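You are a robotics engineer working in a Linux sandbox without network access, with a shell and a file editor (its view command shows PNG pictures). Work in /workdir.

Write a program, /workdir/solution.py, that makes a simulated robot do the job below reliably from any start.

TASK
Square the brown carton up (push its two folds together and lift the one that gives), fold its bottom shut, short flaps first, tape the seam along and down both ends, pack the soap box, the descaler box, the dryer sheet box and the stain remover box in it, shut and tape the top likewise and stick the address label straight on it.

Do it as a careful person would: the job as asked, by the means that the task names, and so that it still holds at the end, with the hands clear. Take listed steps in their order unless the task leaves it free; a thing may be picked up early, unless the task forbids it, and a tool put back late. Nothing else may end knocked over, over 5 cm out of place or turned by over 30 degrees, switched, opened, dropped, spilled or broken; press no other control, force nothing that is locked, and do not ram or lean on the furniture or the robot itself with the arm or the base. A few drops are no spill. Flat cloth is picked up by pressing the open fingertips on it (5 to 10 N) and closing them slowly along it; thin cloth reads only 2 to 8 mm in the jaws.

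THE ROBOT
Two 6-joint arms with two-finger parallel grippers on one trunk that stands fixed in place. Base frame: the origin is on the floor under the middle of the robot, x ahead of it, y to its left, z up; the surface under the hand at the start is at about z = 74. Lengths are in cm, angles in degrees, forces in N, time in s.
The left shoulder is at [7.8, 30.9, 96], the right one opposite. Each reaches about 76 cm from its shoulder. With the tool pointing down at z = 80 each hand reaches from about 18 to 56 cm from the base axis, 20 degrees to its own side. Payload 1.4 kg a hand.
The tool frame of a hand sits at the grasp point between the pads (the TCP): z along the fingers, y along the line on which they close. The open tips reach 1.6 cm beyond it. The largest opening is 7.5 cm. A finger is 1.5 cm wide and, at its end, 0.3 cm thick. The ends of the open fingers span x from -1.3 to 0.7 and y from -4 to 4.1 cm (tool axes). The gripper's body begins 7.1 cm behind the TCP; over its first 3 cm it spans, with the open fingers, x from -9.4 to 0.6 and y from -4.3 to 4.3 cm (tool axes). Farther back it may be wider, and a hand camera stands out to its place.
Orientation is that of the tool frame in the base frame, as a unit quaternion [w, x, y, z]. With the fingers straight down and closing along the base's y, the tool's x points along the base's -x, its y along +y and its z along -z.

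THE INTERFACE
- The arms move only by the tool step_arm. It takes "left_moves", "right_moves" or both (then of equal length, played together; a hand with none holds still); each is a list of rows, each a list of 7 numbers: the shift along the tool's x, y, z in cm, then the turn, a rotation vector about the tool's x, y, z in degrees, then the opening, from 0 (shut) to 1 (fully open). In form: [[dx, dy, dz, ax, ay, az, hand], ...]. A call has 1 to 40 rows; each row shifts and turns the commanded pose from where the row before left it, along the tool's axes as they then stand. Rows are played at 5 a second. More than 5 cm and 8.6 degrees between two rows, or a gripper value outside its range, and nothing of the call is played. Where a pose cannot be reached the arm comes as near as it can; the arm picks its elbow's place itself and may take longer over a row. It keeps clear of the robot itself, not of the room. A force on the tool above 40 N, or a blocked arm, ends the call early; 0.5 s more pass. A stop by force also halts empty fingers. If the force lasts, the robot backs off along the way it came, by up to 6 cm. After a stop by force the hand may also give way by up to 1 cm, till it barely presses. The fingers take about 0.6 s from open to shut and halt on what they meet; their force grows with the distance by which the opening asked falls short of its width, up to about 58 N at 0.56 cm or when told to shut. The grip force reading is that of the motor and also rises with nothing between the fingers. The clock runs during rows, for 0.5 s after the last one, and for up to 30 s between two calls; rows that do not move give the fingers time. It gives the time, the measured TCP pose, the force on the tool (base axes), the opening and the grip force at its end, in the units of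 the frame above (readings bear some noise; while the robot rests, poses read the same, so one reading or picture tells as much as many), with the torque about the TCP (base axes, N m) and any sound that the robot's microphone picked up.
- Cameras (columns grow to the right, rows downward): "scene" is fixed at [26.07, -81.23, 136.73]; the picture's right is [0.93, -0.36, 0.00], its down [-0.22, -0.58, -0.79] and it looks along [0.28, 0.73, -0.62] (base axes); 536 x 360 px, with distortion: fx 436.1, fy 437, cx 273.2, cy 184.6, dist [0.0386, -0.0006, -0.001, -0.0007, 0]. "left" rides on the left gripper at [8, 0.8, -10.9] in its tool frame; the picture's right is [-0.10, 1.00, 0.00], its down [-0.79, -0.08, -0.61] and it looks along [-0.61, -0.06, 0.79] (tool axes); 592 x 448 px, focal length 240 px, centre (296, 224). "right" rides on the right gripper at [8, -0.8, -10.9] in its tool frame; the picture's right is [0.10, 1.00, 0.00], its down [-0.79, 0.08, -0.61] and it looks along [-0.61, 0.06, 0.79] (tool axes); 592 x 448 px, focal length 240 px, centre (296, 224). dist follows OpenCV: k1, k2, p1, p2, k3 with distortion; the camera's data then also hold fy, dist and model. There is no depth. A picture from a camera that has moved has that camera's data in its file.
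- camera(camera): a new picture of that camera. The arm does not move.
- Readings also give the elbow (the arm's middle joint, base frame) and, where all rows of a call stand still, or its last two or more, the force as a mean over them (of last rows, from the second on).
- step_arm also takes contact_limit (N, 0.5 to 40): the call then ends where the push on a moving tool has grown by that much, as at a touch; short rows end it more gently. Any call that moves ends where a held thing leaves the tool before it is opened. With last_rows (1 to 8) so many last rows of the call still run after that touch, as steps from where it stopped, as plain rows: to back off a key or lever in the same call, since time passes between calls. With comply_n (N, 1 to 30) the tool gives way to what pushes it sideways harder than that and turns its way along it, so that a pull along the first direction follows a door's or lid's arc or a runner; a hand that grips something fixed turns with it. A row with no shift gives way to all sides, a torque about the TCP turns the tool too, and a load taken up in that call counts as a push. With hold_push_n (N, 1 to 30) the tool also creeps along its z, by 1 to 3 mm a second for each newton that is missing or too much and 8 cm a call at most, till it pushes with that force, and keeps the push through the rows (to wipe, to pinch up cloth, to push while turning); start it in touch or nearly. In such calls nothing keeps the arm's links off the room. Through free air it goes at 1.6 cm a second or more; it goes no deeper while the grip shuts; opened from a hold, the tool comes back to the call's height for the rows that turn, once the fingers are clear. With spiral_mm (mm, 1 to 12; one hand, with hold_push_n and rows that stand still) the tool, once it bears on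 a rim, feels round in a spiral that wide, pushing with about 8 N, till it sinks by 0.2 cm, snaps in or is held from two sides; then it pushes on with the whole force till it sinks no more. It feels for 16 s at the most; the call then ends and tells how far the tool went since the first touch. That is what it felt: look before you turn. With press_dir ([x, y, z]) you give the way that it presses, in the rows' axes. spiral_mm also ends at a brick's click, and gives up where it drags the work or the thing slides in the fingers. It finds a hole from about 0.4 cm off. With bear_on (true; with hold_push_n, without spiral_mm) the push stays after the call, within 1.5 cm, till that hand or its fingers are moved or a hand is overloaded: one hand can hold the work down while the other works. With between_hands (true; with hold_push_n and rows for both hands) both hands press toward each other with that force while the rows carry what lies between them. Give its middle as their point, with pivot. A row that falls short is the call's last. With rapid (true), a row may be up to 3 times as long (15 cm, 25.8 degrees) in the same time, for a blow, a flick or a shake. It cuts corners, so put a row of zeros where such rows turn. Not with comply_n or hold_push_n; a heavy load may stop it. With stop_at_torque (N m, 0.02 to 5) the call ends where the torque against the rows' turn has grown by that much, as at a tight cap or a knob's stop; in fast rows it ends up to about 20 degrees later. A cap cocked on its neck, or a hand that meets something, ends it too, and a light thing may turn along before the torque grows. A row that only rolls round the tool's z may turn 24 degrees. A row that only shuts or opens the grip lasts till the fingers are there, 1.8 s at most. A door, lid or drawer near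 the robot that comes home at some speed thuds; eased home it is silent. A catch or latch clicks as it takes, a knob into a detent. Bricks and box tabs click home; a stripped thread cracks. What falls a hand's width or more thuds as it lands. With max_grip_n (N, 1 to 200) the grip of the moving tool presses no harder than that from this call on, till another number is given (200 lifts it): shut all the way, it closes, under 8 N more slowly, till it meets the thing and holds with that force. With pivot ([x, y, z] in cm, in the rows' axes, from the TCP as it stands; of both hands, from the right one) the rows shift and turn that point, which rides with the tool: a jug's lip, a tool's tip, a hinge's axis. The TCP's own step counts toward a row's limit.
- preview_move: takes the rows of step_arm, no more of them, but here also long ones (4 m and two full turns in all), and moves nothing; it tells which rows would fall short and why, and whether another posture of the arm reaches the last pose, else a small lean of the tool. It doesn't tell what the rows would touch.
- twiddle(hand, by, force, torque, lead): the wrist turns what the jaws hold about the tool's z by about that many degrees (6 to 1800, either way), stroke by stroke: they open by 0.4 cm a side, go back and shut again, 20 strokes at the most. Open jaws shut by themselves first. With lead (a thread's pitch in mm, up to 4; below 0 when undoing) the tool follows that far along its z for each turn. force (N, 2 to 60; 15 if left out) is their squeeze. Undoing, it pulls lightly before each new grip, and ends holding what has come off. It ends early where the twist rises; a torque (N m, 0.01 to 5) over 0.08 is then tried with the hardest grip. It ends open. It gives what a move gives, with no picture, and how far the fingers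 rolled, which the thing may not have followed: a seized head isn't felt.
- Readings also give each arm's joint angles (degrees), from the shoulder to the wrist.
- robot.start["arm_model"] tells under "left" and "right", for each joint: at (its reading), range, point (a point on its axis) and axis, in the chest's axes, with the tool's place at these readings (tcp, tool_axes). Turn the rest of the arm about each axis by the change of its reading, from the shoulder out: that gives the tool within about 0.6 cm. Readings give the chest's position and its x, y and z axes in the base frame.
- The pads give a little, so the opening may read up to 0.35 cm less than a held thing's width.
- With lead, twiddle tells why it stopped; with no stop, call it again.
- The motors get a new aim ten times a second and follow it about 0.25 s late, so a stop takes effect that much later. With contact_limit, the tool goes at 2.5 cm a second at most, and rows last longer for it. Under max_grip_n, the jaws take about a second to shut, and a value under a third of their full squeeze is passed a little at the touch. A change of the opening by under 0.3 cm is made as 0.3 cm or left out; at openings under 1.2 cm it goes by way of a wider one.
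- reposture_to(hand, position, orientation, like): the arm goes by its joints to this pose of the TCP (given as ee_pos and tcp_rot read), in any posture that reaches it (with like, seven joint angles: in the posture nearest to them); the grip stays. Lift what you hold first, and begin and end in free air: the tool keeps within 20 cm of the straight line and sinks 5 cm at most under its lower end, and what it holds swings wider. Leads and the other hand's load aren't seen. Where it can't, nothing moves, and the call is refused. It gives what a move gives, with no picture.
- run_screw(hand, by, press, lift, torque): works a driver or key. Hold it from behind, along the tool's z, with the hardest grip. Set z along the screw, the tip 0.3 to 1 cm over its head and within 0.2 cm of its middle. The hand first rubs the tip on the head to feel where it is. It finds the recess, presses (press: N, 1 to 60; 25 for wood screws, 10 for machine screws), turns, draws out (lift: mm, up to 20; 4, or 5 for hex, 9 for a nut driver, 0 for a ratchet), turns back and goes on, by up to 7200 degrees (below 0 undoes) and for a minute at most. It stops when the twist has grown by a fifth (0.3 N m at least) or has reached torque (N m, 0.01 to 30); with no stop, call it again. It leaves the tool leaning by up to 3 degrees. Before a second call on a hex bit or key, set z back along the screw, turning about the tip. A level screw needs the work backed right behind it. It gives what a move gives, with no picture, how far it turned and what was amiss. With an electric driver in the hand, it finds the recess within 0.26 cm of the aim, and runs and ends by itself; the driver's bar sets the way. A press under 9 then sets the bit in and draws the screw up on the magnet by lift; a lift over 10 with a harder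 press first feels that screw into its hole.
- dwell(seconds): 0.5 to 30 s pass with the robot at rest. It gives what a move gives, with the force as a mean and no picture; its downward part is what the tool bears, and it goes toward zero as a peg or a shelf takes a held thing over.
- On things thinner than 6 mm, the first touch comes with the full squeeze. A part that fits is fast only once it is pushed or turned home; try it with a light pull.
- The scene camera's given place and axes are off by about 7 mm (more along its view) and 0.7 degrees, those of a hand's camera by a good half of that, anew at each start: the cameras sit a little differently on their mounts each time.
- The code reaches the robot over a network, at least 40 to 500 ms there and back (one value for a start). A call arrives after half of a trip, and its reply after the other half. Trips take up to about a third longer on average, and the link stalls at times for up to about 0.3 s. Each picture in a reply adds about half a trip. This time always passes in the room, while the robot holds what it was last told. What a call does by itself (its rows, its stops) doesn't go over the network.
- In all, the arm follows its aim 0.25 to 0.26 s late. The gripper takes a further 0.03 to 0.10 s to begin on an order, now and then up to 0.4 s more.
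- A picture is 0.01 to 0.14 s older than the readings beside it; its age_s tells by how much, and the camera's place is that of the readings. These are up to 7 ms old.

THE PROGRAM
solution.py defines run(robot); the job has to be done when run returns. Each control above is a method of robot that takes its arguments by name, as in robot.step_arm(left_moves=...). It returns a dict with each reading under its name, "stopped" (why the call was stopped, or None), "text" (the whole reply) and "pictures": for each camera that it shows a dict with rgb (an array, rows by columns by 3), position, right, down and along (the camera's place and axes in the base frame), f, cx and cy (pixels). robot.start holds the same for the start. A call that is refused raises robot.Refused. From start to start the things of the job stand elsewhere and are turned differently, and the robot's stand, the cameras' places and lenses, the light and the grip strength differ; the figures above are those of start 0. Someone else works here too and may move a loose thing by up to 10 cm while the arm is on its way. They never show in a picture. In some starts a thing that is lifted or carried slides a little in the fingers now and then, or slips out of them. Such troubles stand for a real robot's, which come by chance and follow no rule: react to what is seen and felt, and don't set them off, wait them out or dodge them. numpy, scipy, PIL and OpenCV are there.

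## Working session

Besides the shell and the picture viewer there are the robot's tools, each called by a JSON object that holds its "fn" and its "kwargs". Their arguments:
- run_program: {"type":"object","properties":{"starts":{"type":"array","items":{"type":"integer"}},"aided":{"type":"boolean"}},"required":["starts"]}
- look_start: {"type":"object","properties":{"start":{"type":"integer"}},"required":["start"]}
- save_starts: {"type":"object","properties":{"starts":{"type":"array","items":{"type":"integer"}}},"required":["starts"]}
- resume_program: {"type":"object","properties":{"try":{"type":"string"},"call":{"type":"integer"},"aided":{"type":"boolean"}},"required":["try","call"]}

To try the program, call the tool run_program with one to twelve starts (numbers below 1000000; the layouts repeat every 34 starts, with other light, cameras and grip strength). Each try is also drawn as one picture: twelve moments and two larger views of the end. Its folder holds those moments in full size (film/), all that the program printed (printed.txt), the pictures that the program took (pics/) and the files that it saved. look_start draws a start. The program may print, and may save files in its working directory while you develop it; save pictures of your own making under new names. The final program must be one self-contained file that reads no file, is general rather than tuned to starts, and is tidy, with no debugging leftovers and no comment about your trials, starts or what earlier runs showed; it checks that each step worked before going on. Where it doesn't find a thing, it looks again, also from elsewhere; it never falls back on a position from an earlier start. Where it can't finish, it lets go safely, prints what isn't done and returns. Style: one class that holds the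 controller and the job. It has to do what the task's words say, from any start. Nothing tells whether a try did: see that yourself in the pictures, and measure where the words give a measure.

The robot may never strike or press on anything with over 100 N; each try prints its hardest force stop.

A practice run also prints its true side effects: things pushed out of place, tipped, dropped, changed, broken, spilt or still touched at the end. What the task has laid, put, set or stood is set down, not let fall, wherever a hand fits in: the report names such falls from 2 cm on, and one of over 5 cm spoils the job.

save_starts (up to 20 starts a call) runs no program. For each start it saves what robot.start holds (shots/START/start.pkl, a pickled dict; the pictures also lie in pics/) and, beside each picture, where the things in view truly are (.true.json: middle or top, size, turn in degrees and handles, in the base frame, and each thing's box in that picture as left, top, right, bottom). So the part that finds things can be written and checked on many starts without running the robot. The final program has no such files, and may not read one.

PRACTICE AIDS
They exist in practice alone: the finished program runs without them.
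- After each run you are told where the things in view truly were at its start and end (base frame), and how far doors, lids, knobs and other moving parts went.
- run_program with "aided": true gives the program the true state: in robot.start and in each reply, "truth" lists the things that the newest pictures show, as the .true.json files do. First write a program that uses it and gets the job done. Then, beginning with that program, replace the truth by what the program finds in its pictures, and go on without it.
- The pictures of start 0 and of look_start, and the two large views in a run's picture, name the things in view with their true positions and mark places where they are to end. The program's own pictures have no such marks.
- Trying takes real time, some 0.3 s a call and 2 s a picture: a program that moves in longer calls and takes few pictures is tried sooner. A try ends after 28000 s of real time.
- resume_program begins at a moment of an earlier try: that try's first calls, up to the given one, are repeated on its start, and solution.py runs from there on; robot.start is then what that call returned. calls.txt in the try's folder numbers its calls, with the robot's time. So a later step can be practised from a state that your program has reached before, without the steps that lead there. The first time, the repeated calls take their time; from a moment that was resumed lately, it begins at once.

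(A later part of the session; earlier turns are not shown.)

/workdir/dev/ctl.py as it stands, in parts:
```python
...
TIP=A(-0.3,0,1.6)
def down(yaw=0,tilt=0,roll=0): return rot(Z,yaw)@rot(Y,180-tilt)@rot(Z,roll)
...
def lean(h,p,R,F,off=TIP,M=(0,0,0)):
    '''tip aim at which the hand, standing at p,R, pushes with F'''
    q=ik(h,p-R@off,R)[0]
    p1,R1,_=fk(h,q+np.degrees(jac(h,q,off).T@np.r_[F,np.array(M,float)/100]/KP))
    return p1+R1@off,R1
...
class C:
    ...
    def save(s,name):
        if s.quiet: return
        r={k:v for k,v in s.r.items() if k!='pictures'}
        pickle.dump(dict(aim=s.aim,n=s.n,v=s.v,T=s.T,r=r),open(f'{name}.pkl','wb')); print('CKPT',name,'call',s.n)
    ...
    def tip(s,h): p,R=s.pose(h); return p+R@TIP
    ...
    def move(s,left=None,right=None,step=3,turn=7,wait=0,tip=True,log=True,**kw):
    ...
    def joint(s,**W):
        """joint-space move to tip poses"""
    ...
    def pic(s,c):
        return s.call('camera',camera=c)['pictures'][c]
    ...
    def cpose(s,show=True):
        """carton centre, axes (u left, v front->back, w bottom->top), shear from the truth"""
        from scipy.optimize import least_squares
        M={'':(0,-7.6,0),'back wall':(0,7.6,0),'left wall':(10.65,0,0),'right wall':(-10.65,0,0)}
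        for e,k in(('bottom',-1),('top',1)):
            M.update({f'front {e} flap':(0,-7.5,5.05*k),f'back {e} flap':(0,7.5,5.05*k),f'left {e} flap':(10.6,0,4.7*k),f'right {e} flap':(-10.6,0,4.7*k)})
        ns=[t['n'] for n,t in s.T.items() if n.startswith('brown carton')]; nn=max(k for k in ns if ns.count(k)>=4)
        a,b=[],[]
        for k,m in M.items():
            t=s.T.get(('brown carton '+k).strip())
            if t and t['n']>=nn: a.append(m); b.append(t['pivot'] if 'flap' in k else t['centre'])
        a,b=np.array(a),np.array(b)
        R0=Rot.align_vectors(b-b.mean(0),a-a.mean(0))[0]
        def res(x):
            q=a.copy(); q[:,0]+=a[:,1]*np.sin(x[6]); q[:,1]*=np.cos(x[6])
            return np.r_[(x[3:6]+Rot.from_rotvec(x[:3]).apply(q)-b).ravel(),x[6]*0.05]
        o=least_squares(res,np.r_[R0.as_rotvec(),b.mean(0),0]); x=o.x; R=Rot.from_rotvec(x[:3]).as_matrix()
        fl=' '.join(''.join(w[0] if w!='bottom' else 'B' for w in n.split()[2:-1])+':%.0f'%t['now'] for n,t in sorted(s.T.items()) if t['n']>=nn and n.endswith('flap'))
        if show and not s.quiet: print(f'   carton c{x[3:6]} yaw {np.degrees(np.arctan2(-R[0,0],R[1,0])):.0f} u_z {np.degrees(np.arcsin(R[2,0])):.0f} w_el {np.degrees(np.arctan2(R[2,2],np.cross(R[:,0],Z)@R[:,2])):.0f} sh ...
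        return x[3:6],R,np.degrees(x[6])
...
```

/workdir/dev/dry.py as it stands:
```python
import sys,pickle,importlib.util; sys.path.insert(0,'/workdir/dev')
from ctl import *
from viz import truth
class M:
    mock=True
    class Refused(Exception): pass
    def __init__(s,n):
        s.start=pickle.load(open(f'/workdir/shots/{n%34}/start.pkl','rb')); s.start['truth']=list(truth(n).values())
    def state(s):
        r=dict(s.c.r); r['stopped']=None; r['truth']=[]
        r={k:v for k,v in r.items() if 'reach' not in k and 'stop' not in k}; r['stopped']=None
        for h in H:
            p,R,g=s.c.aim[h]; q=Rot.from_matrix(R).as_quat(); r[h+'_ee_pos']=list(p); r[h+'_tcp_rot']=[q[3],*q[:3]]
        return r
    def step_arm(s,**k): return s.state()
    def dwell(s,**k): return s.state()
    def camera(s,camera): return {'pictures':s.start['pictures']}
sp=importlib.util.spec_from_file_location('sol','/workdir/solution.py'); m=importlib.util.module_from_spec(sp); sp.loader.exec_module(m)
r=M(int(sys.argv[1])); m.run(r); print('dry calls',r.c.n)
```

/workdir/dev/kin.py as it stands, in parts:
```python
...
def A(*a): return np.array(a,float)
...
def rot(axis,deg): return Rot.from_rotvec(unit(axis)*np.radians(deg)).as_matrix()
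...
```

```bash
cd /workdir; cat >> dev/ctl.py <<'E'
    def follow(s,h,path,hold=None,f=0,fmax=13,tol=0.7,bias=None,show=None):
        """path: list of (tip,R,g,n,df); hold: (tip,R,g[,M]) of the other hand or function of k"""
        o='left' if h=='right' else 'right'; b=bias or {k:np.zeros(3) for k in H}; k=0; tries=0
        while k<len(path):
            p,R,g,n,df=path[k]
            if tries==0: f=max(0,f+df)
            l=lean(h,p,R,f*n); W={h:(l[0]+b[h],l[1],g)}
            if hold is not None:
                w=hold(k) if callable(hold) else hold; F=-f*n*A(1,1,0)
                l=lean(o,w[0],w[1],F-Z*2,M=np.cross(p-w[0],F)+(w[3] if len(w)>3 else 0)); W[o]=(l[0]+b[o],l[1],w[2])
            s.move(**W,step=1.2,turn=5,wait=1,log=False)
            if s.quiet: k+=1; continue
            e=p-s.tip(h); eo=0*e
            if hold is not None: eo=(w[0]-s.tip(o))*A(1,1,0); b[o]=b[o]+0.5*eo
            en=(e-eo)@n; b[h]=b[h]+0.7*(e-(e@n)*n); f=float(np.clip(f+2.0*en,0,fmax))
            print(f'#{s.n} k{k} en {en:.1f} et {np.linalg.norm(e-(e@n)*n):.1f} eo {np.linalg.norm(eo):.1f} f {f:.1f}',end=''); (show or s.cpose)()
            tries+=1
            if en<tol: k+=1; tries=0
            elif tries>=5: print('  stuck'); return False
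        return True
E
python - <<'E'
s=open('/workdir/dev/ctl.py').read()
s=s.replace("""if t['n']>=nn and n.endswith('flap'))""","""if t['n']>=nn and n.endswith('flap') and (abs(t['now'])>2.5))""")
s=s.replace("""yaw {np.degrees(np.arctan2(-R[0,0],R[1,0])):.0f} u_z {np.degrees(np.arcsin(R[2,0])):.0f} w_el {np.degrees(np.arctan2(R[2,2],np.cross(R[:,0],Z)@R[:,2])):.0f} shear {np.degrees(x[6]):.0f} n{len(a)} {fl}')""","""y{np.degrees(np.arctan2(R[1,0],R[0,0])):.0f} uz{np.degrees(np.arcsin(R[2,0])):.0f} w{np.degrees(np.arctan2(R[2,2],np.cross(R[:,0],Z)@R[:,2])):.0f} sh{np.degrees(x[6]):.0f} {fl}')""").replace("f'   carton c{x[3:6]}","f'  C{x[3:6]}")
open('/workdir/dev/ctl.py','w').write(s)
E
cat > solution.py <<'E'
import sys; sys.path.insert(0,'/workdir/dev')
from ctl import *
O=np.zeros(3)
def run(robot):
    c=C(robot,'/workdir/runs/038_start3/a.pkl')
    p1,R1=c.aim['right'][0]+c.aim['right'][1]@TIP,c.aim['right'][1]
    o1,Rc,sh=c.cpose()
    G=rot(Z,np.degrees(np.arctan2(Rc[1,0],Rc[0,0]))); s=np.radians(sh)
    o=A(o1[0],o1[1],91.3)+G@A(7.5*np.sin(s),7.5-7.5*np.cos(s),0)   # centre once square, far wall fixed
    P=lambda x,y,z:o+G@A(x,y,z)
    RL=G@down(180,50); RR=G@down(-30,42)
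    def short(s,R,a,df,v=0,g=0,r=5.9,off=0.5,du=0):
        a=np.radians(a); return P(s*(du+10.65-r*np.sin(a)+off*np.cos(a)),v,r*np.cos(a)+off*np.sin(a)),R,g,G@A(-s*np.cos(a),0,-np.sin(a)),df
    c.joint(left=(P(17,-1.5,8),RL,1))
    c.follow('left',[short(1,RL,0,0,-1.5,1,du=4),short(1,RL,0,1,-1.5,1,du=0.5),short(1,RL,12,3,-1.5,1),short(1,RL,26,2,-1.5,1),short(1,RL,42,0,-1,0.7),short(1,RL,62,0,0,0.2),short(1,RL,85,0),short(1,RL,108,0),short(1,RL,128,0)],(p1,R1,0))
    c.move(left=[(P(7,0,3),RL),(P(15,0,7),RL)],right=(p1,R1)); c.cpose()
    def pinch(b,x=6.5): Q=G@rot(X,-b); return P(0,-7.5,0.35)+Q@A(x,-0.15,4.0),Q@down(180,69)
    c.move(left=[pinch(0,15)+(0.6,),pinch(0)+(0.6,)],wait=1); c.move(left=(None,None,0),right=(None,None,0.5),wait=3); c.cpose()
    c.move(right=[(p1+Z*5.5,R1),(P(-14,1,9),RR,0)]); c.save('a')
    c.follow('right',[short(-1,RR,-8,0),short(-1,RR,12,4),short(-1,RR,26,2),short(-1,RR,42,0),short(-1,RR,62,0),short(-1,RR,85,0,2),short(-1,RR,105,0,2.5)],pinch(0)+(0,))
    def roll(b,M): return (*lean('left',*pinch(b),-Z*4,M=-G@X*M),0)
    c.move(left=roll(15,30),step=1,turn=4,wait=1); c.cpose()
    RP=G@down(-60,40)
    def press(x,z,F=0): return (*lean('right',P(x,2.5,z),RP,A(0,0,-F)),0)
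    c.move(right=[press(-5.5,4),press(5.3,4),press(5.3,-0.5,4)],step=2); c.cpose()
    c.move(left=roll(47,45),step=1,turn=4,wait=1); c.cpose()
    c.move(right=[press(5.3,4),press(3,10)],left=roll(66,42),step=2,turn=4); c.cpose(); c.save('b')
    RN=G@down(-75,30)
    c.move(right=[(P(0,10,10),RN),(P(-3,10,6.5),RN)])
    def near(v,z,a,df): a=np.radians(a); return P(-3,v,z+0.35),RN,0,G@A(0,-np.cos(a),-np.sin(a)),df
    path=[near(8.3,6.1,0,0),near(6.8,6.1,10,5),near(5.6,5.9,22,3),near(4.4,5.6,33,0),near(3.2,4.8,45,0),near(2.3,3.4,60,0),near(1.7,1.8,75,0),near(1.6,0.5,90,0)]
    B=(66,66,66,66,60,45,42,42)
    c.follow('right',path,lambda k:pinch(B[k])+(0,-G@X*30*(B[k]-35)/31))
    c.move(right=[(P(-3,2,2),RN),(P(-3,5,6),RN),(P(-3,8,9),RN)],left=pinch(36)); c.cpose()
    c.move(left=(None,None,0.4),wait=2); c.move(left=pinch(36,14)+(0.4,)); c.cpose(); c.pic('scene'); c.save('c')
E
python dev/dry.py 3
```

```text
  !! 76 right margin -3.0 [ 15.6  37.6  43.9  91.  -19.4 -74.2]
dry calls 100
```

```bash
cd /workdir; sed -i 's/(P(-14,1,9),RR,0)/(P(-13,0,8.5),G@down(-45,42),0)/; s/RR=G@down(-30,42)/RR=G@down(-35,42)/' solution.py; python dev/dry.py 3
```

```text
  !! 76 right margin -3.0 [ 15.6  37.6  43.9  91.  -19.4 -74.2]
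dry calls 100
```

{"fn": "resume_program", "kwargs": {"try": "038_start3", "call": 62, "aided": true}}

```text
start 3: the program ran to its end; ended at 205 s after 46 calls; force stops 0; side effects: none; picture: runs/039_start3/film.png
truly, at the start (base frame, cm): brown carton middle [42.4, -1.5, 74.2], turned -90.0 degrees; soap box middle [29.6, 16.2, 75.6], turned 169.0 degrees; brown carton inside top [37.9, -1.5, 81.8], turned -90.0 degrees; descaler box middle [44.7, 35.2, 76.1], turned 68.0 degrees; dryer sheet box middle [46.5, 22.9, 75.8], turned 116.0 degrees; stain remover box middle [57.9, 13.4, 75.8], turned -13.0 degrees; address label middle [56.9, 25.5, 81.5], turned -90.0 degrees; brown carton back bottom flap middle [33.5, -16.5, 75.1], turned to 0.0 degrees (shut 90.0, open 0.0); brown carton front bottom flap middle [33.5, -1.5, 74.2], turned to 0.0 degrees (shut 90.0, open 0.0); brown carton left bottom flap middle [33.9, 1.5, 74.8], turned to 0.0 degrees (shut 90.0, open 0.0); brown carton right bottom flap middle [33.9, -19.5, 74.4], turned to -0.0 degrees (shut 90.0, open 0.0); brown carton back wall middle [42.4, -16.5, 75.1], turned to 178.0 degrees (shut 90.0, open 0.0); brown carton left wall middle [42.4, 1.5, 74.8], turned to 2.0 degrees (shut 90.0, open 0.0); brown carton right wall middle [42.4, -19.5, 74.4], turned to 2.0 degrees (shut 90.0, open 0.0); brown carton back top flap middle [51.3, -16.5, 75.1], turned to 0.0 degrees (shut 90.0, open 0.0); brown carton front top flap middle [51.3, -1.5, 74.2], turned to 0.0 degrees (shut 90.0, open 0.0)
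truly, at the end (base frame, cm): brown carton middle [30.2, -19.2, 86.6], turned -87.0 degrees; soap box middle [29.4, 17.0, 75.6], turned 176.0 degrees; brown carton inside top [37.9, -18.9, 91.1], turned -87.0 degrees; descaler box middle [44.7, 35.2, 76.1], turned 68.0 degrees; dryer sheet box middle [46.5, 22.9, 75.8], turned 116.0 degrees; stain remover box middle [58.2, 14.2, 75.8], turned -23.0 degrees; address label middle [56.9, 25.5, 81.5], turned -90.0 degrees; brown carton front bottom flap middle [30.3, -19.2, 95.5], turned to 1.3 degrees (shut 90.0, open 0.0); brown carton left bottom flap middle [37.2, -10.5, 95.1], turned to 0.7 degrees (shut 90.0, open 0.0); brown carton left wall middle [37.2, -10.4, 86.6], turned to 72.7 degrees (shut 90.0, open 0.0); brown carton back bottom flap middle [45.0, -23.0, 95.5], turned to 1.4 degrees (shut 90.0, open 0.0); brown carton right bottom flap middle [38.1, -31.9, 95.1], turned to -1.3 degrees (shut 90.0, open 0.0); brown carton left top flap middle [37.2, -10.5, 78.2], turned to 1.0 degrees (shut 90.0, open 0.0); brown carton back wall middle [45.1, -23.0, 86.6], turned to 107.3 degrees (shut 90.0, open 0.0); brown carton right wall middle [38.1, -31.8, 86.6], turned to 72.7 degrees (shut 90.0, open 0.0); brown carton front top flap middle [30.2, -19.2, 77.8], turned to -0.3 degrees (shut 90.0, open 0.0)
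truly, parts that move: brown carton back bottom flap turns from 90 (shut) to 0 (open) degrees: 0 at the start, -2.1 to 2.2 on the way, 1.4 at the end; brown carton front bottom flap turns from 90 (shut) to 0 (open) degrees: 0 at the start, -4.5 to 4.5 on the way, 1.3 at the end; brown carton left bottom flap turns from 90 (shut) to 0 (open) degrees: 0 at the start, 0 to 14.2 on the way, 0.7 at the end; brown carton right bottom flap turns from 90 (shut) to 0 (open) degrees: -0 at the start, -1.9 to -0 on the way, -1.3 at the end; brown carton back wall turns from 90 (shut) to 0 (open) degrees: 178 at the start, 59.6 to 178 on the way, 107.3 at the end; brown carton left wall turns from 90 (shut) to 0 (open) degrees: 2 at the start, 2 to 120.4 on the way, 72.7 at the end; brown carton right wall turns from 90 (shut) to 0 (open) degrees: 2 at the start, 2 to 120.4 on the way, 72.7 at the end; brown carton back top flap turns from 90 (shut) to 0 (open) degrees: 0 at the start, -0.3 to 2.3 on the way, 1.9 at the end
1.  -19.4 -74.2]
#84 R tip[ 39.8 -28.6 100. ] e[-0.   0.3  0.2] 0d F[-0.  0. -1.] g0.00
CKPT a call 84
#85 k0 en -1.0 et 1.3 eo 0.4 f 0.0  C[ 39.7 -18.5  86.6] y86 uz0 w-90 sh-10 lB:7
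#86 k1 en -2.5 et 1.3 eo 0.7 f 0.0  C[ 39.7 -18.5  86.6] y86 uz-0 w-90 sh-10 lB:7
#87 k2 en -1.6 et 0.2 eo 0.4 f 0.0  C[ 39.8 -18.5  86.6] y87 uz-0 w-90 sh-10 lB:7
#88 k3 en -0.4 et 0.7 eo 0.2 f 0.0  C[ 40.  -18.2  86.7] y87 uz-0 w-90 sh-9 lB:7
#89 k4 en -0.8 et 0.2 eo 0.2 f 0.0  C[ 40.  -18.2  86.7] y87 uz-0 w-90 sh-9 lB:7
#90 k5 en -0.1 et 0.8 eo 0.2 f 0.0  C[ 39.9 -18.3  86.6] y86 uz-0 w-90 sh-9 fB:-4 lB:7
#91 k6 en 0.1 et 0.7 eo 0.2 f 0.2  C[ 39.4 -18.2  86.6] y84 uz-0 w-90 sh-7 fB:-4 lB:7
#92 L tip[46.  -9.8 96.1] e[-0.4 -1.   3.2] 5d F[ 1. -2.  5.] g0.34
  C[ 38.6 -18.4  87. ] y86 uz-0 w-87 sh-10 ft:4 lB:13
#93 R tip[39.2 -9.2 94.6] e[3.  2.3 5.4] 12d F[-2. -4. 16.] g0.00
  C[ 39.4 -18.   87.2] y86 uz-2 w-89 sh-11 lB:13
   {'stopped in row 5 (left hand)': 'the held thing left the tool; the commanded pose is now the measured one'}
  STOP stopped in row 5 (left hand): the held thing left the tool; the commanded pose is now the measured one
#94 L tip[45.3 -8.8 91.9] e[0. 0. 0.] 0d F[-0. -0. -0.] g0.00
  C[ 39.3 -18.9  86.6] y85 uz0 w-90 sh-16 
#95 L tip[43.6 -8.8 90.5] e[ 0.1 -0.   0.4] 0d F[ 0. -1.  1.] g0.00 R tip[ 39.1 -11.9 106.4] e[1.4 0.9 4.8] 12d F[1. 1. 0.] g0.00
  C[ 38.9 -19.2  86.6] y87 uz0 w-90 sh-17 
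CKPT b call 95
#96 R tip[ 32.4 -17.3 101.4] e[2.1 1.4 3.4] 13d F[0. 2. 0.] g0.00
#97 k0 en -2.2 et 4.0 eo 0.4 f 0.0  C[ 38.9 -19.2  86.6] y88 uz0 w-90 sh-16 
#98 k1 en -7.2 et 4.3 eo 3.6 f 0.0  C[ 37.2 -21.1  86.6] y92 uz0 w-90 sh-17 
#99 k2 en -4.1 et 1.2 eo 0.5 f 0.0  C[ 37.3 -21.1  86.6] y92 uz0 w-90 sh-16 
#100 k3 en -1.9 et 0.4 eo 1.7 f 0.0  C[ 37.2 -21.1  86.6] y92 uz0 w-90 sh-16 
#101 k4 en -2.2 et 0.5 eo 1.2 f 0.0  C[ 37.3 -21.1  86.6] y92 uz0 w-90 sh-16 
#102 k5 en -2.6 et 1.6 eo 0.4 f 0.0  C[ 37.3 -21.1  86.6] y92 uz0 w-90 sh-16 
#103 k6 en -2.5 et 1.6 eo 0.3 f 0.0  C[ 37.3 -21.1  86.7] y92 uz0 w-90 sh-16 
#104 k7 en -1.5 et 2.2 eo 0.1 f 0.0  C[ 37.6 -21.1  86.6] y92 uz0 w-90 sh-17 fB:4
#105 L tip[45.4 -9.5 94.5] e[-0.   0.  -0.4] 1d F[ 0. -0. -1.] g0.00 R tip[ 33.9 -17.8 103.9] e[1.6 0.9 3.4] 13d F[-1. -1. -1.] g0.00
  C[ 37.7 -21.1  86.6] y92 uz0 w-90 sh-17 
#106 L tip[45.4 -9.5 94.7] e[-0.   0.  -0.3] 1d F[ 0. -1. -1.] g3.00
#107 L tip[45.8 -2.1 95. ] e[ 0.2 -0.   0. ] 0d F[-1. -0. -1.] g3.00
  C[ 37.6 -21.1  86.6] y92 uz0 w-90 sh-17 
CKPT c call 108
```

```bash
cd /workdir; head -30 runs/039_start3/printed.txt
```

```text
  C[ 40.6 -13.4  86.7] y89 uz0 w-90 sh-20 
#63 L tip[41.9  1.5 99.2] e[ 0.   0.4 -0.1] 1d F[-2.  1. -1.] g7.50
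#64 k0 en 0.4 et 0.3 eo 0.2 f 0.8  C[ 40.6 -13.4  86.7] y89 uz0 w-90 sh-20 
#65 k1 en -0.5 et 0.1 eo 0.3 f 0.8  C[ 40.  -15.4  86.6] y90 uz0 w-90 sh-5 
#66 k2 en -0.5 et 0.2 eo 0.3 f 2.9  C[ 40.  -16.1  86.6] y90 uz0 w-90 sh0 lB:10
#67 k3 en 0.3 et 1.0 eo 0.2 f 5.4  C[ 40.  -16.3  86.7] y90 uz0 w-90 sh2 lB:14
#68 k4 en 0.6 et 2.2 eo 0.5 f 6.6  C[ 40.  -17.4  86.6] y89 uz0 w-90 sh4 lB:14
  !! 69 arms 0.3
#69 k5 en -0.6 et 3.5 eo 0.7 f 5.4  C[ 39.8 -18.4  86.6] y89 uz0 w-90 sh10 lB:14
  !! 70 arms -0.5
#70 k6 en 0.2 et 0.7 eo 1.4 f 5.8  C[ 40.4 -21.3  86.6] y89 uz0 w-90 sh28 lB:8
  !! 71 arms 0.2
#71 k7 en 1.4 et 0.7 eo 1.9 f 8.6  C[ 40.6 -21.8  86.6] y88 uz0 w-90 sh29 lB:8
   {'left hand out of reach, approached as far as the arm can': 'row 1 (row 1: the arm would meet the other arm; short by 0.4 cm and 1.0 degrees)'}
  STOP None
#72 k7 en 1.3 et 0.7 eo 1.8 f 11.3  C[ 40.6 -21.8  86.6] y88 uz0 w-90 sh29 lB:8
   {'stopped in row 1 (left hand)': 'the arm was blocked (arm near the other arm); the commanded pose is now the measured one'}
  STOP stopped in row 1 (left hand): the arm was blocked (arm near the other arm); the commanded pose is now the measured one
#73 k7 en 1.3 et 1.0 eo 2.4 f 13.0  C[ 40.5 -22.   86.7] y87 uz-0 w-89 sh27 lB:6
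   {'left hand out of reach, approached as far as the arm can': 'row 4 (row 4: the arm would meet the other arm; short by 0.4 cm and 1.0 degrees)'}
  STOP None
#74 k7 en 0.7 et 0.9 eo 2.4 f 13.0  C[ 40.5 -22.   86.7] y87 uz-0 w-90 sh27 lB:5
   {'stopped in row 1 (left hand)': 'the arm was blocked (arm near the other arm); the commanded pose is now the measured one'}
  STOP stopped in row 1 (left hand): the arm was blocked (arm near the other arm); the commanded pose is now the measured one
#75 k7 en 0.6 et 1.1 eo 3.0 f 13.0  C[ 40.5 -22.2  86.7] y86 uz-0 w-89 sh25 lB:3
   {'stopped in row 5 (left hand)': 'the arm was blocked (arm near the other arm); the commanded pose is now the measured one'}
  STOP stopped in row 5 (left hand): the arm was blocked (arm near the other arm); the commanded pose is now the measured one
#76 k8 en 1.1 et 1.8 eo 3.5 f 13.0  C[ 40.5 -22.4  86.7] y86 uz-0 w-90 sh24 
   {'left hand out of reach, approached as far as the arm can': 'row 3 (row 3: the arm would meet the other arm; short by 0.9 cm and 1.0 degrees)'}
  STOP None
```

```bash
cd /workdir; python - <<'E'
s=open('/workdir/dev/ctl.py').read()
s=s[:s.index("    def follow(")]
s+='''    def fold(s,h,hinge,inward,tool,end,hold=None,r0=5.9,start=0,f=4,off=0.5,fmax=13):
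        """push a flap over with the tip. tool(a)->(R,g,side offset); hold(a)->(tip,R,g,M)"""
        o='left' if h=='right' else 'right'; a=start; br=0; bs=0; bo=np.zeros(3); side=np.cross(Z,inward); slow=0
        rad=lambda a:inward*np.sin(np.radians(a))+Z*np.cos(np.radians(a))
        while a<end-4:
            t=min(end,a+(13 if a<35 else 22)); n=rad((a+t)/2+90) if slow else rad(t+90); R,g,sv=tool(t)
            p=hinge+rad(t)*r0-rad(t+90)*off+side*sv
            l=lean(h,p,R,f*n); W={h:(l[0]+rad(t)*br+side*bs,l[1],g)}
            if hold:
                w=hold(t); F=-f*n*A(1,1,0)
                l=lean(o,w[0],w[1],F-Z*2,M=np.cross(p-w[0],F)+w[3]); W[o]=(l[0]+bo,l[1],w[2])
            if not s.move(**W,step=1.2,turn=5,wait=1,log=False): return False
            if s.quiet: a=t; continue
            eo=(s.tip(o)-w[0])*A(1,1,0) if hold else 0*X; bo-=0.6*eo
            d=s.tip(h)-hinge-eo; r=np.sqrt(max(1,(d@inward)**2+d[2]**2-off*off)); b=np.degrees(np.arctan2(d@inward,d[2])+np.arctan2(off,r))
            lag=np.radians(t-b)*r0; f=float(np.clip(f+2*lag,0,fmax)); br=float(np.clip(br+0.6*(r0-r),-1.5,1.5)); bs+=0.5*(sv-d@side)
            print(f'#{s.n} t{t:.0f} a{b:.0f} r{r:.1f} eo{np.linalg.norm(eo):.1f} f{f:.1f}',end=''); s.cpose()
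            slow=slow+1 if b<a+4 else 0; a=max(b,start)
            if slow>=6: print('  stuck'); return False
        return True
'''
open('/workdir/dev/ctl.py','w').write(s)
E
cat > solution.py <<'E'
import sys; sys.path.insert(0,'/workdir/dev')
from ctl import *
O=np.zeros(3)
def run(robot):
    c=C(robot,'/workdir/runs/038_start3/a.pkl')
    p1,R1=c.aim['right'][0]+c.aim['right'][1]@TIP,c.aim['right'][1]
    o1,Rc,sh=c.cpose()
    G=rot(Z,np.degrees(np.arctan2(Rc[1,0],Rc[0,0]))); s=np.radians(sh)
    o=A(o1[0],o1[1],91.3)+G@A(7.5*np.sin(s),7.5-7.5*np.cos(s),0)   # centre once square, far wall fixed
    P=lambda x,y,z:o+G@A(x,y,z); U,V=G[:,0],G[:,1]
    c.move(right=(None,None,0.3),wait=2); p1=p1-U*5.5; c.move(right=(p1,R1)); c.move(right=(None,None,0),wait=3)
    def toolL(a): return G@down(180,np.interp(a,(50,120),(62,45))),np.interp(a,(30,65),(1,0)),np.interp(a,(30,70),(1.5,-1))
    RL=toolL(0)[0]
    c.joint(left=(P(18,-1.5,7),RL,1)); c.move(left=lean('left',P(11.4,-1.5,5.9),RL,-U),step=1.2,wait=1); c.cpose()
    if not c.fold('left',P(10.65,0,0),-U,toolL,125,lambda a:(p1,R1,0,O)): return
    c.move(left=[(P(7,1,3),RL),(P(15,0,7),RL)],right=(p1,R1)); c.cpose()
    def pinch(b,x=6.5): Q=G@rot(X,-b); return P(0,-7.5,0.35)+Q@A(x,-0.15,4.0),Q@down(180,69)
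    c.move(left=[pinch(0,15)+(0.6,),pinch(0)+(0.6,)],wait=1); c.move(left=(None,None,0),right=(None,None,0.5),wait=3); c.cpose()
    RR=G@down(-35,48)
    c.move(right=[(p1+Z*5,R1),(P(-13,-3,8.3),G@down(-55,40),0),(P(-13,0,6),RR)]); c.save('a')
    if not c.fold('right',P(-10.65,0,0),U,lambda a:(RR,0,np.interp(a,(40,90),(0,2.5))),103,lambda a:pinch(0)+(0,O)): return
    def roll(b,M): return (*lean('left',*pinch(b),-Z*4,M=-U*M),0)
    c.move(left=roll(15,30),step=1,turn=4,wait=1); c.cpose()
    RP=G@down(-60,40)
    def press(x,z,F=0): return (*lean('right',P(x,2.5,z),RP,A(0,0,-F)),0)
    c.move(right=[press(-5.5,4),press(5.3,4),press(5.3,-0.5,4)],step=2); c.cpose()
    c.move(left=roll(47,45),step=1,turn=4,wait=1); c.cpose()
    c.move(right=[press(5.3,4),press(3,10)],left=roll(66,42),step=2,turn=4); c.cpose(); c.save('b')
    RN=lambda a:G@down(-75,np.interp(a,(30,80),(50,35)))
    c.move(right=[(P(0,10,10),RN(0)),(P(-3,10,6.5),RN(0))])
    def held(a): b=np.interp(a,(35,65),(66,42)); return pinch(b)+(0,-U*30*(b-35)/31)
    if not c.fold('right',P(-3,7.5,0.35),-V,lambda a:(RN(a),0,0),88,held,f=6): return
    c.move(right=[(P(-3,2,2),RN(90)),(P(-3,5,6),RN(90)),(P(-3,8,9),RN(90))],left=pinch(36)); c.cpose()
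    c.move(left=(None,None,0.4),wait=2); c.move(left=pinch(36,14)+(0.4,)); c.cpose(); c.pic('scene'); c.save('c')
E
python dev/dry.py 3
```

```text
  !! 78 right margin -2.0 [  8.2  33.8  51.4  90.  -20.2 -81.9]
dry calls 99
```

```bash
cd /workdir; ls; cat solution.py
```

```text
dev
pics
runs
shots
solution.py
start0
tmp
tools_mont.py
import sys; sys.path.insert(0,'/workdir/dev')
from ctl import *
O=np.zeros(3)
def run(robot):
    c=C(robot,'/workdir/runs/038_start3/a.pkl')
    p1,R1=c.aim['right'][0]+c.aim['right'][1]@TIP,c.aim['right'][1]
    o1,Rc,sh=c.cpose()
    G=rot(Z,np.degrees(np.arctan2(Rc[1,0],Rc[0,0]))); s=np.radians(sh)
    o=A(o1[0],o1[1],91.3)+G@A(7.5*np.sin(s),7.5-7.5*np.cos(s),0)   # centre once square, far wall fixed
    P=lambda x,y,z:o+G@A(x,y,z); U,V=G[:,0],G[:,1]
    c.move(right=(None,None,0.3),wait=2); p1=p1-U*5.5; c.move(right=(p1,R1)); c.move(right=(None,None,0),wait=3)
    def toolL(a): return G@down(180,np.interp(a,(50,120),(62,45))),np.interp(a,(30,65),(1,0)),np.interp(a,(30,70),(1.5,-1))
    RL=toolL(0)[0]
    c.joint(left=(P(18,-1.5,7),RL,1)); c.move(left=lean('left',P(11.4,-1.5,5.9),RL,-U),step=1.2,wait=1); c.cpose()
    if not c.fold('left',P(10.65,0,0),-U,toolL,125,lambda a:(p1,R1,0,O)): return
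    c.move(left=[(P(7,1,3),RL),(P(15,0,7),RL)],right=(p1,R1)); c.cpose()
    def pinch(b,x=6.5): Q=G@rot(X,-b); return P(0,-7.5,0.35)+Q@A(x,-0.15,4.0),Q@down(180,69)
    c.move(left=[pinch(0,15)+(0.6,),pinch(0)+(0.6,)],wait=1); c.move(left=(None,None,0),right=(None,None,0.5),wait=3); c.cpose()
    RR=G@down(-35,48)
    c.move(right=[(p1+Z*5,R1),(P(-13,-3,8.3),G@down(-55,40),0),(P(-13,0,6),RR)]); c.save('a')
    if not c.fold('right',P(-10.65,0,0),U,lambda a:(RR,0,np.interp(a,(40,90),(0,2.5))),103,lambda a:pinch(0)+(0,O)): return
    def roll(b,M): return (*lean('left',*pinch(b),-Z*4,M=-U*M),0)
    c.move(left=roll(15,30),step=1,turn=4,wait=1); c.cpose()
    RP=G@down(-60,40)
    def press(x,z,F=0): return (*lean('right',P(x,2.5,z),RP,A(0,0,-F)),0)
    c.move(right=[press(-5.5,4),press(5.3,4),press(5.3,-0.5,4)],step=2); c.cpose()
    c.move(left=roll(47,45),step=1,turn=4,wait=1); c.cpose()
    c.move(right=[press(5.3,4),press(3,10)],left=roll(66,42),step=2,turn=4); c.cpose(); c.save('b')
    RN=lambda a:G@down(-75,np.interp(a,(30,80),(50,35)))
    c.move(right=[(P(0,10,10),RN(0)),(P(-3,10,6.5),RN(0))])
    def held(a): b=np.interp(a,(35,65),(66,42)); return pinch(b)+(0,-U*30*(b-35)/31)
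    if not c.fold('right',P(-3,7.5,0.35),-V,lambda a:(RN(a),0,0),88,held,f=6): return
    c.move(right=[(P(-3,2,2),RN(90)),(P(-3,5,6),RN(90)),(P(-3,8,9),RN(90))],left=pinch(36)); c.cpose()
    c.move(left=(None,None,0.4),wait=2); c.move(left=pinch(36,14)+(0.4,)); c.cpose(); c.pic('scene'); c.save('c')
```

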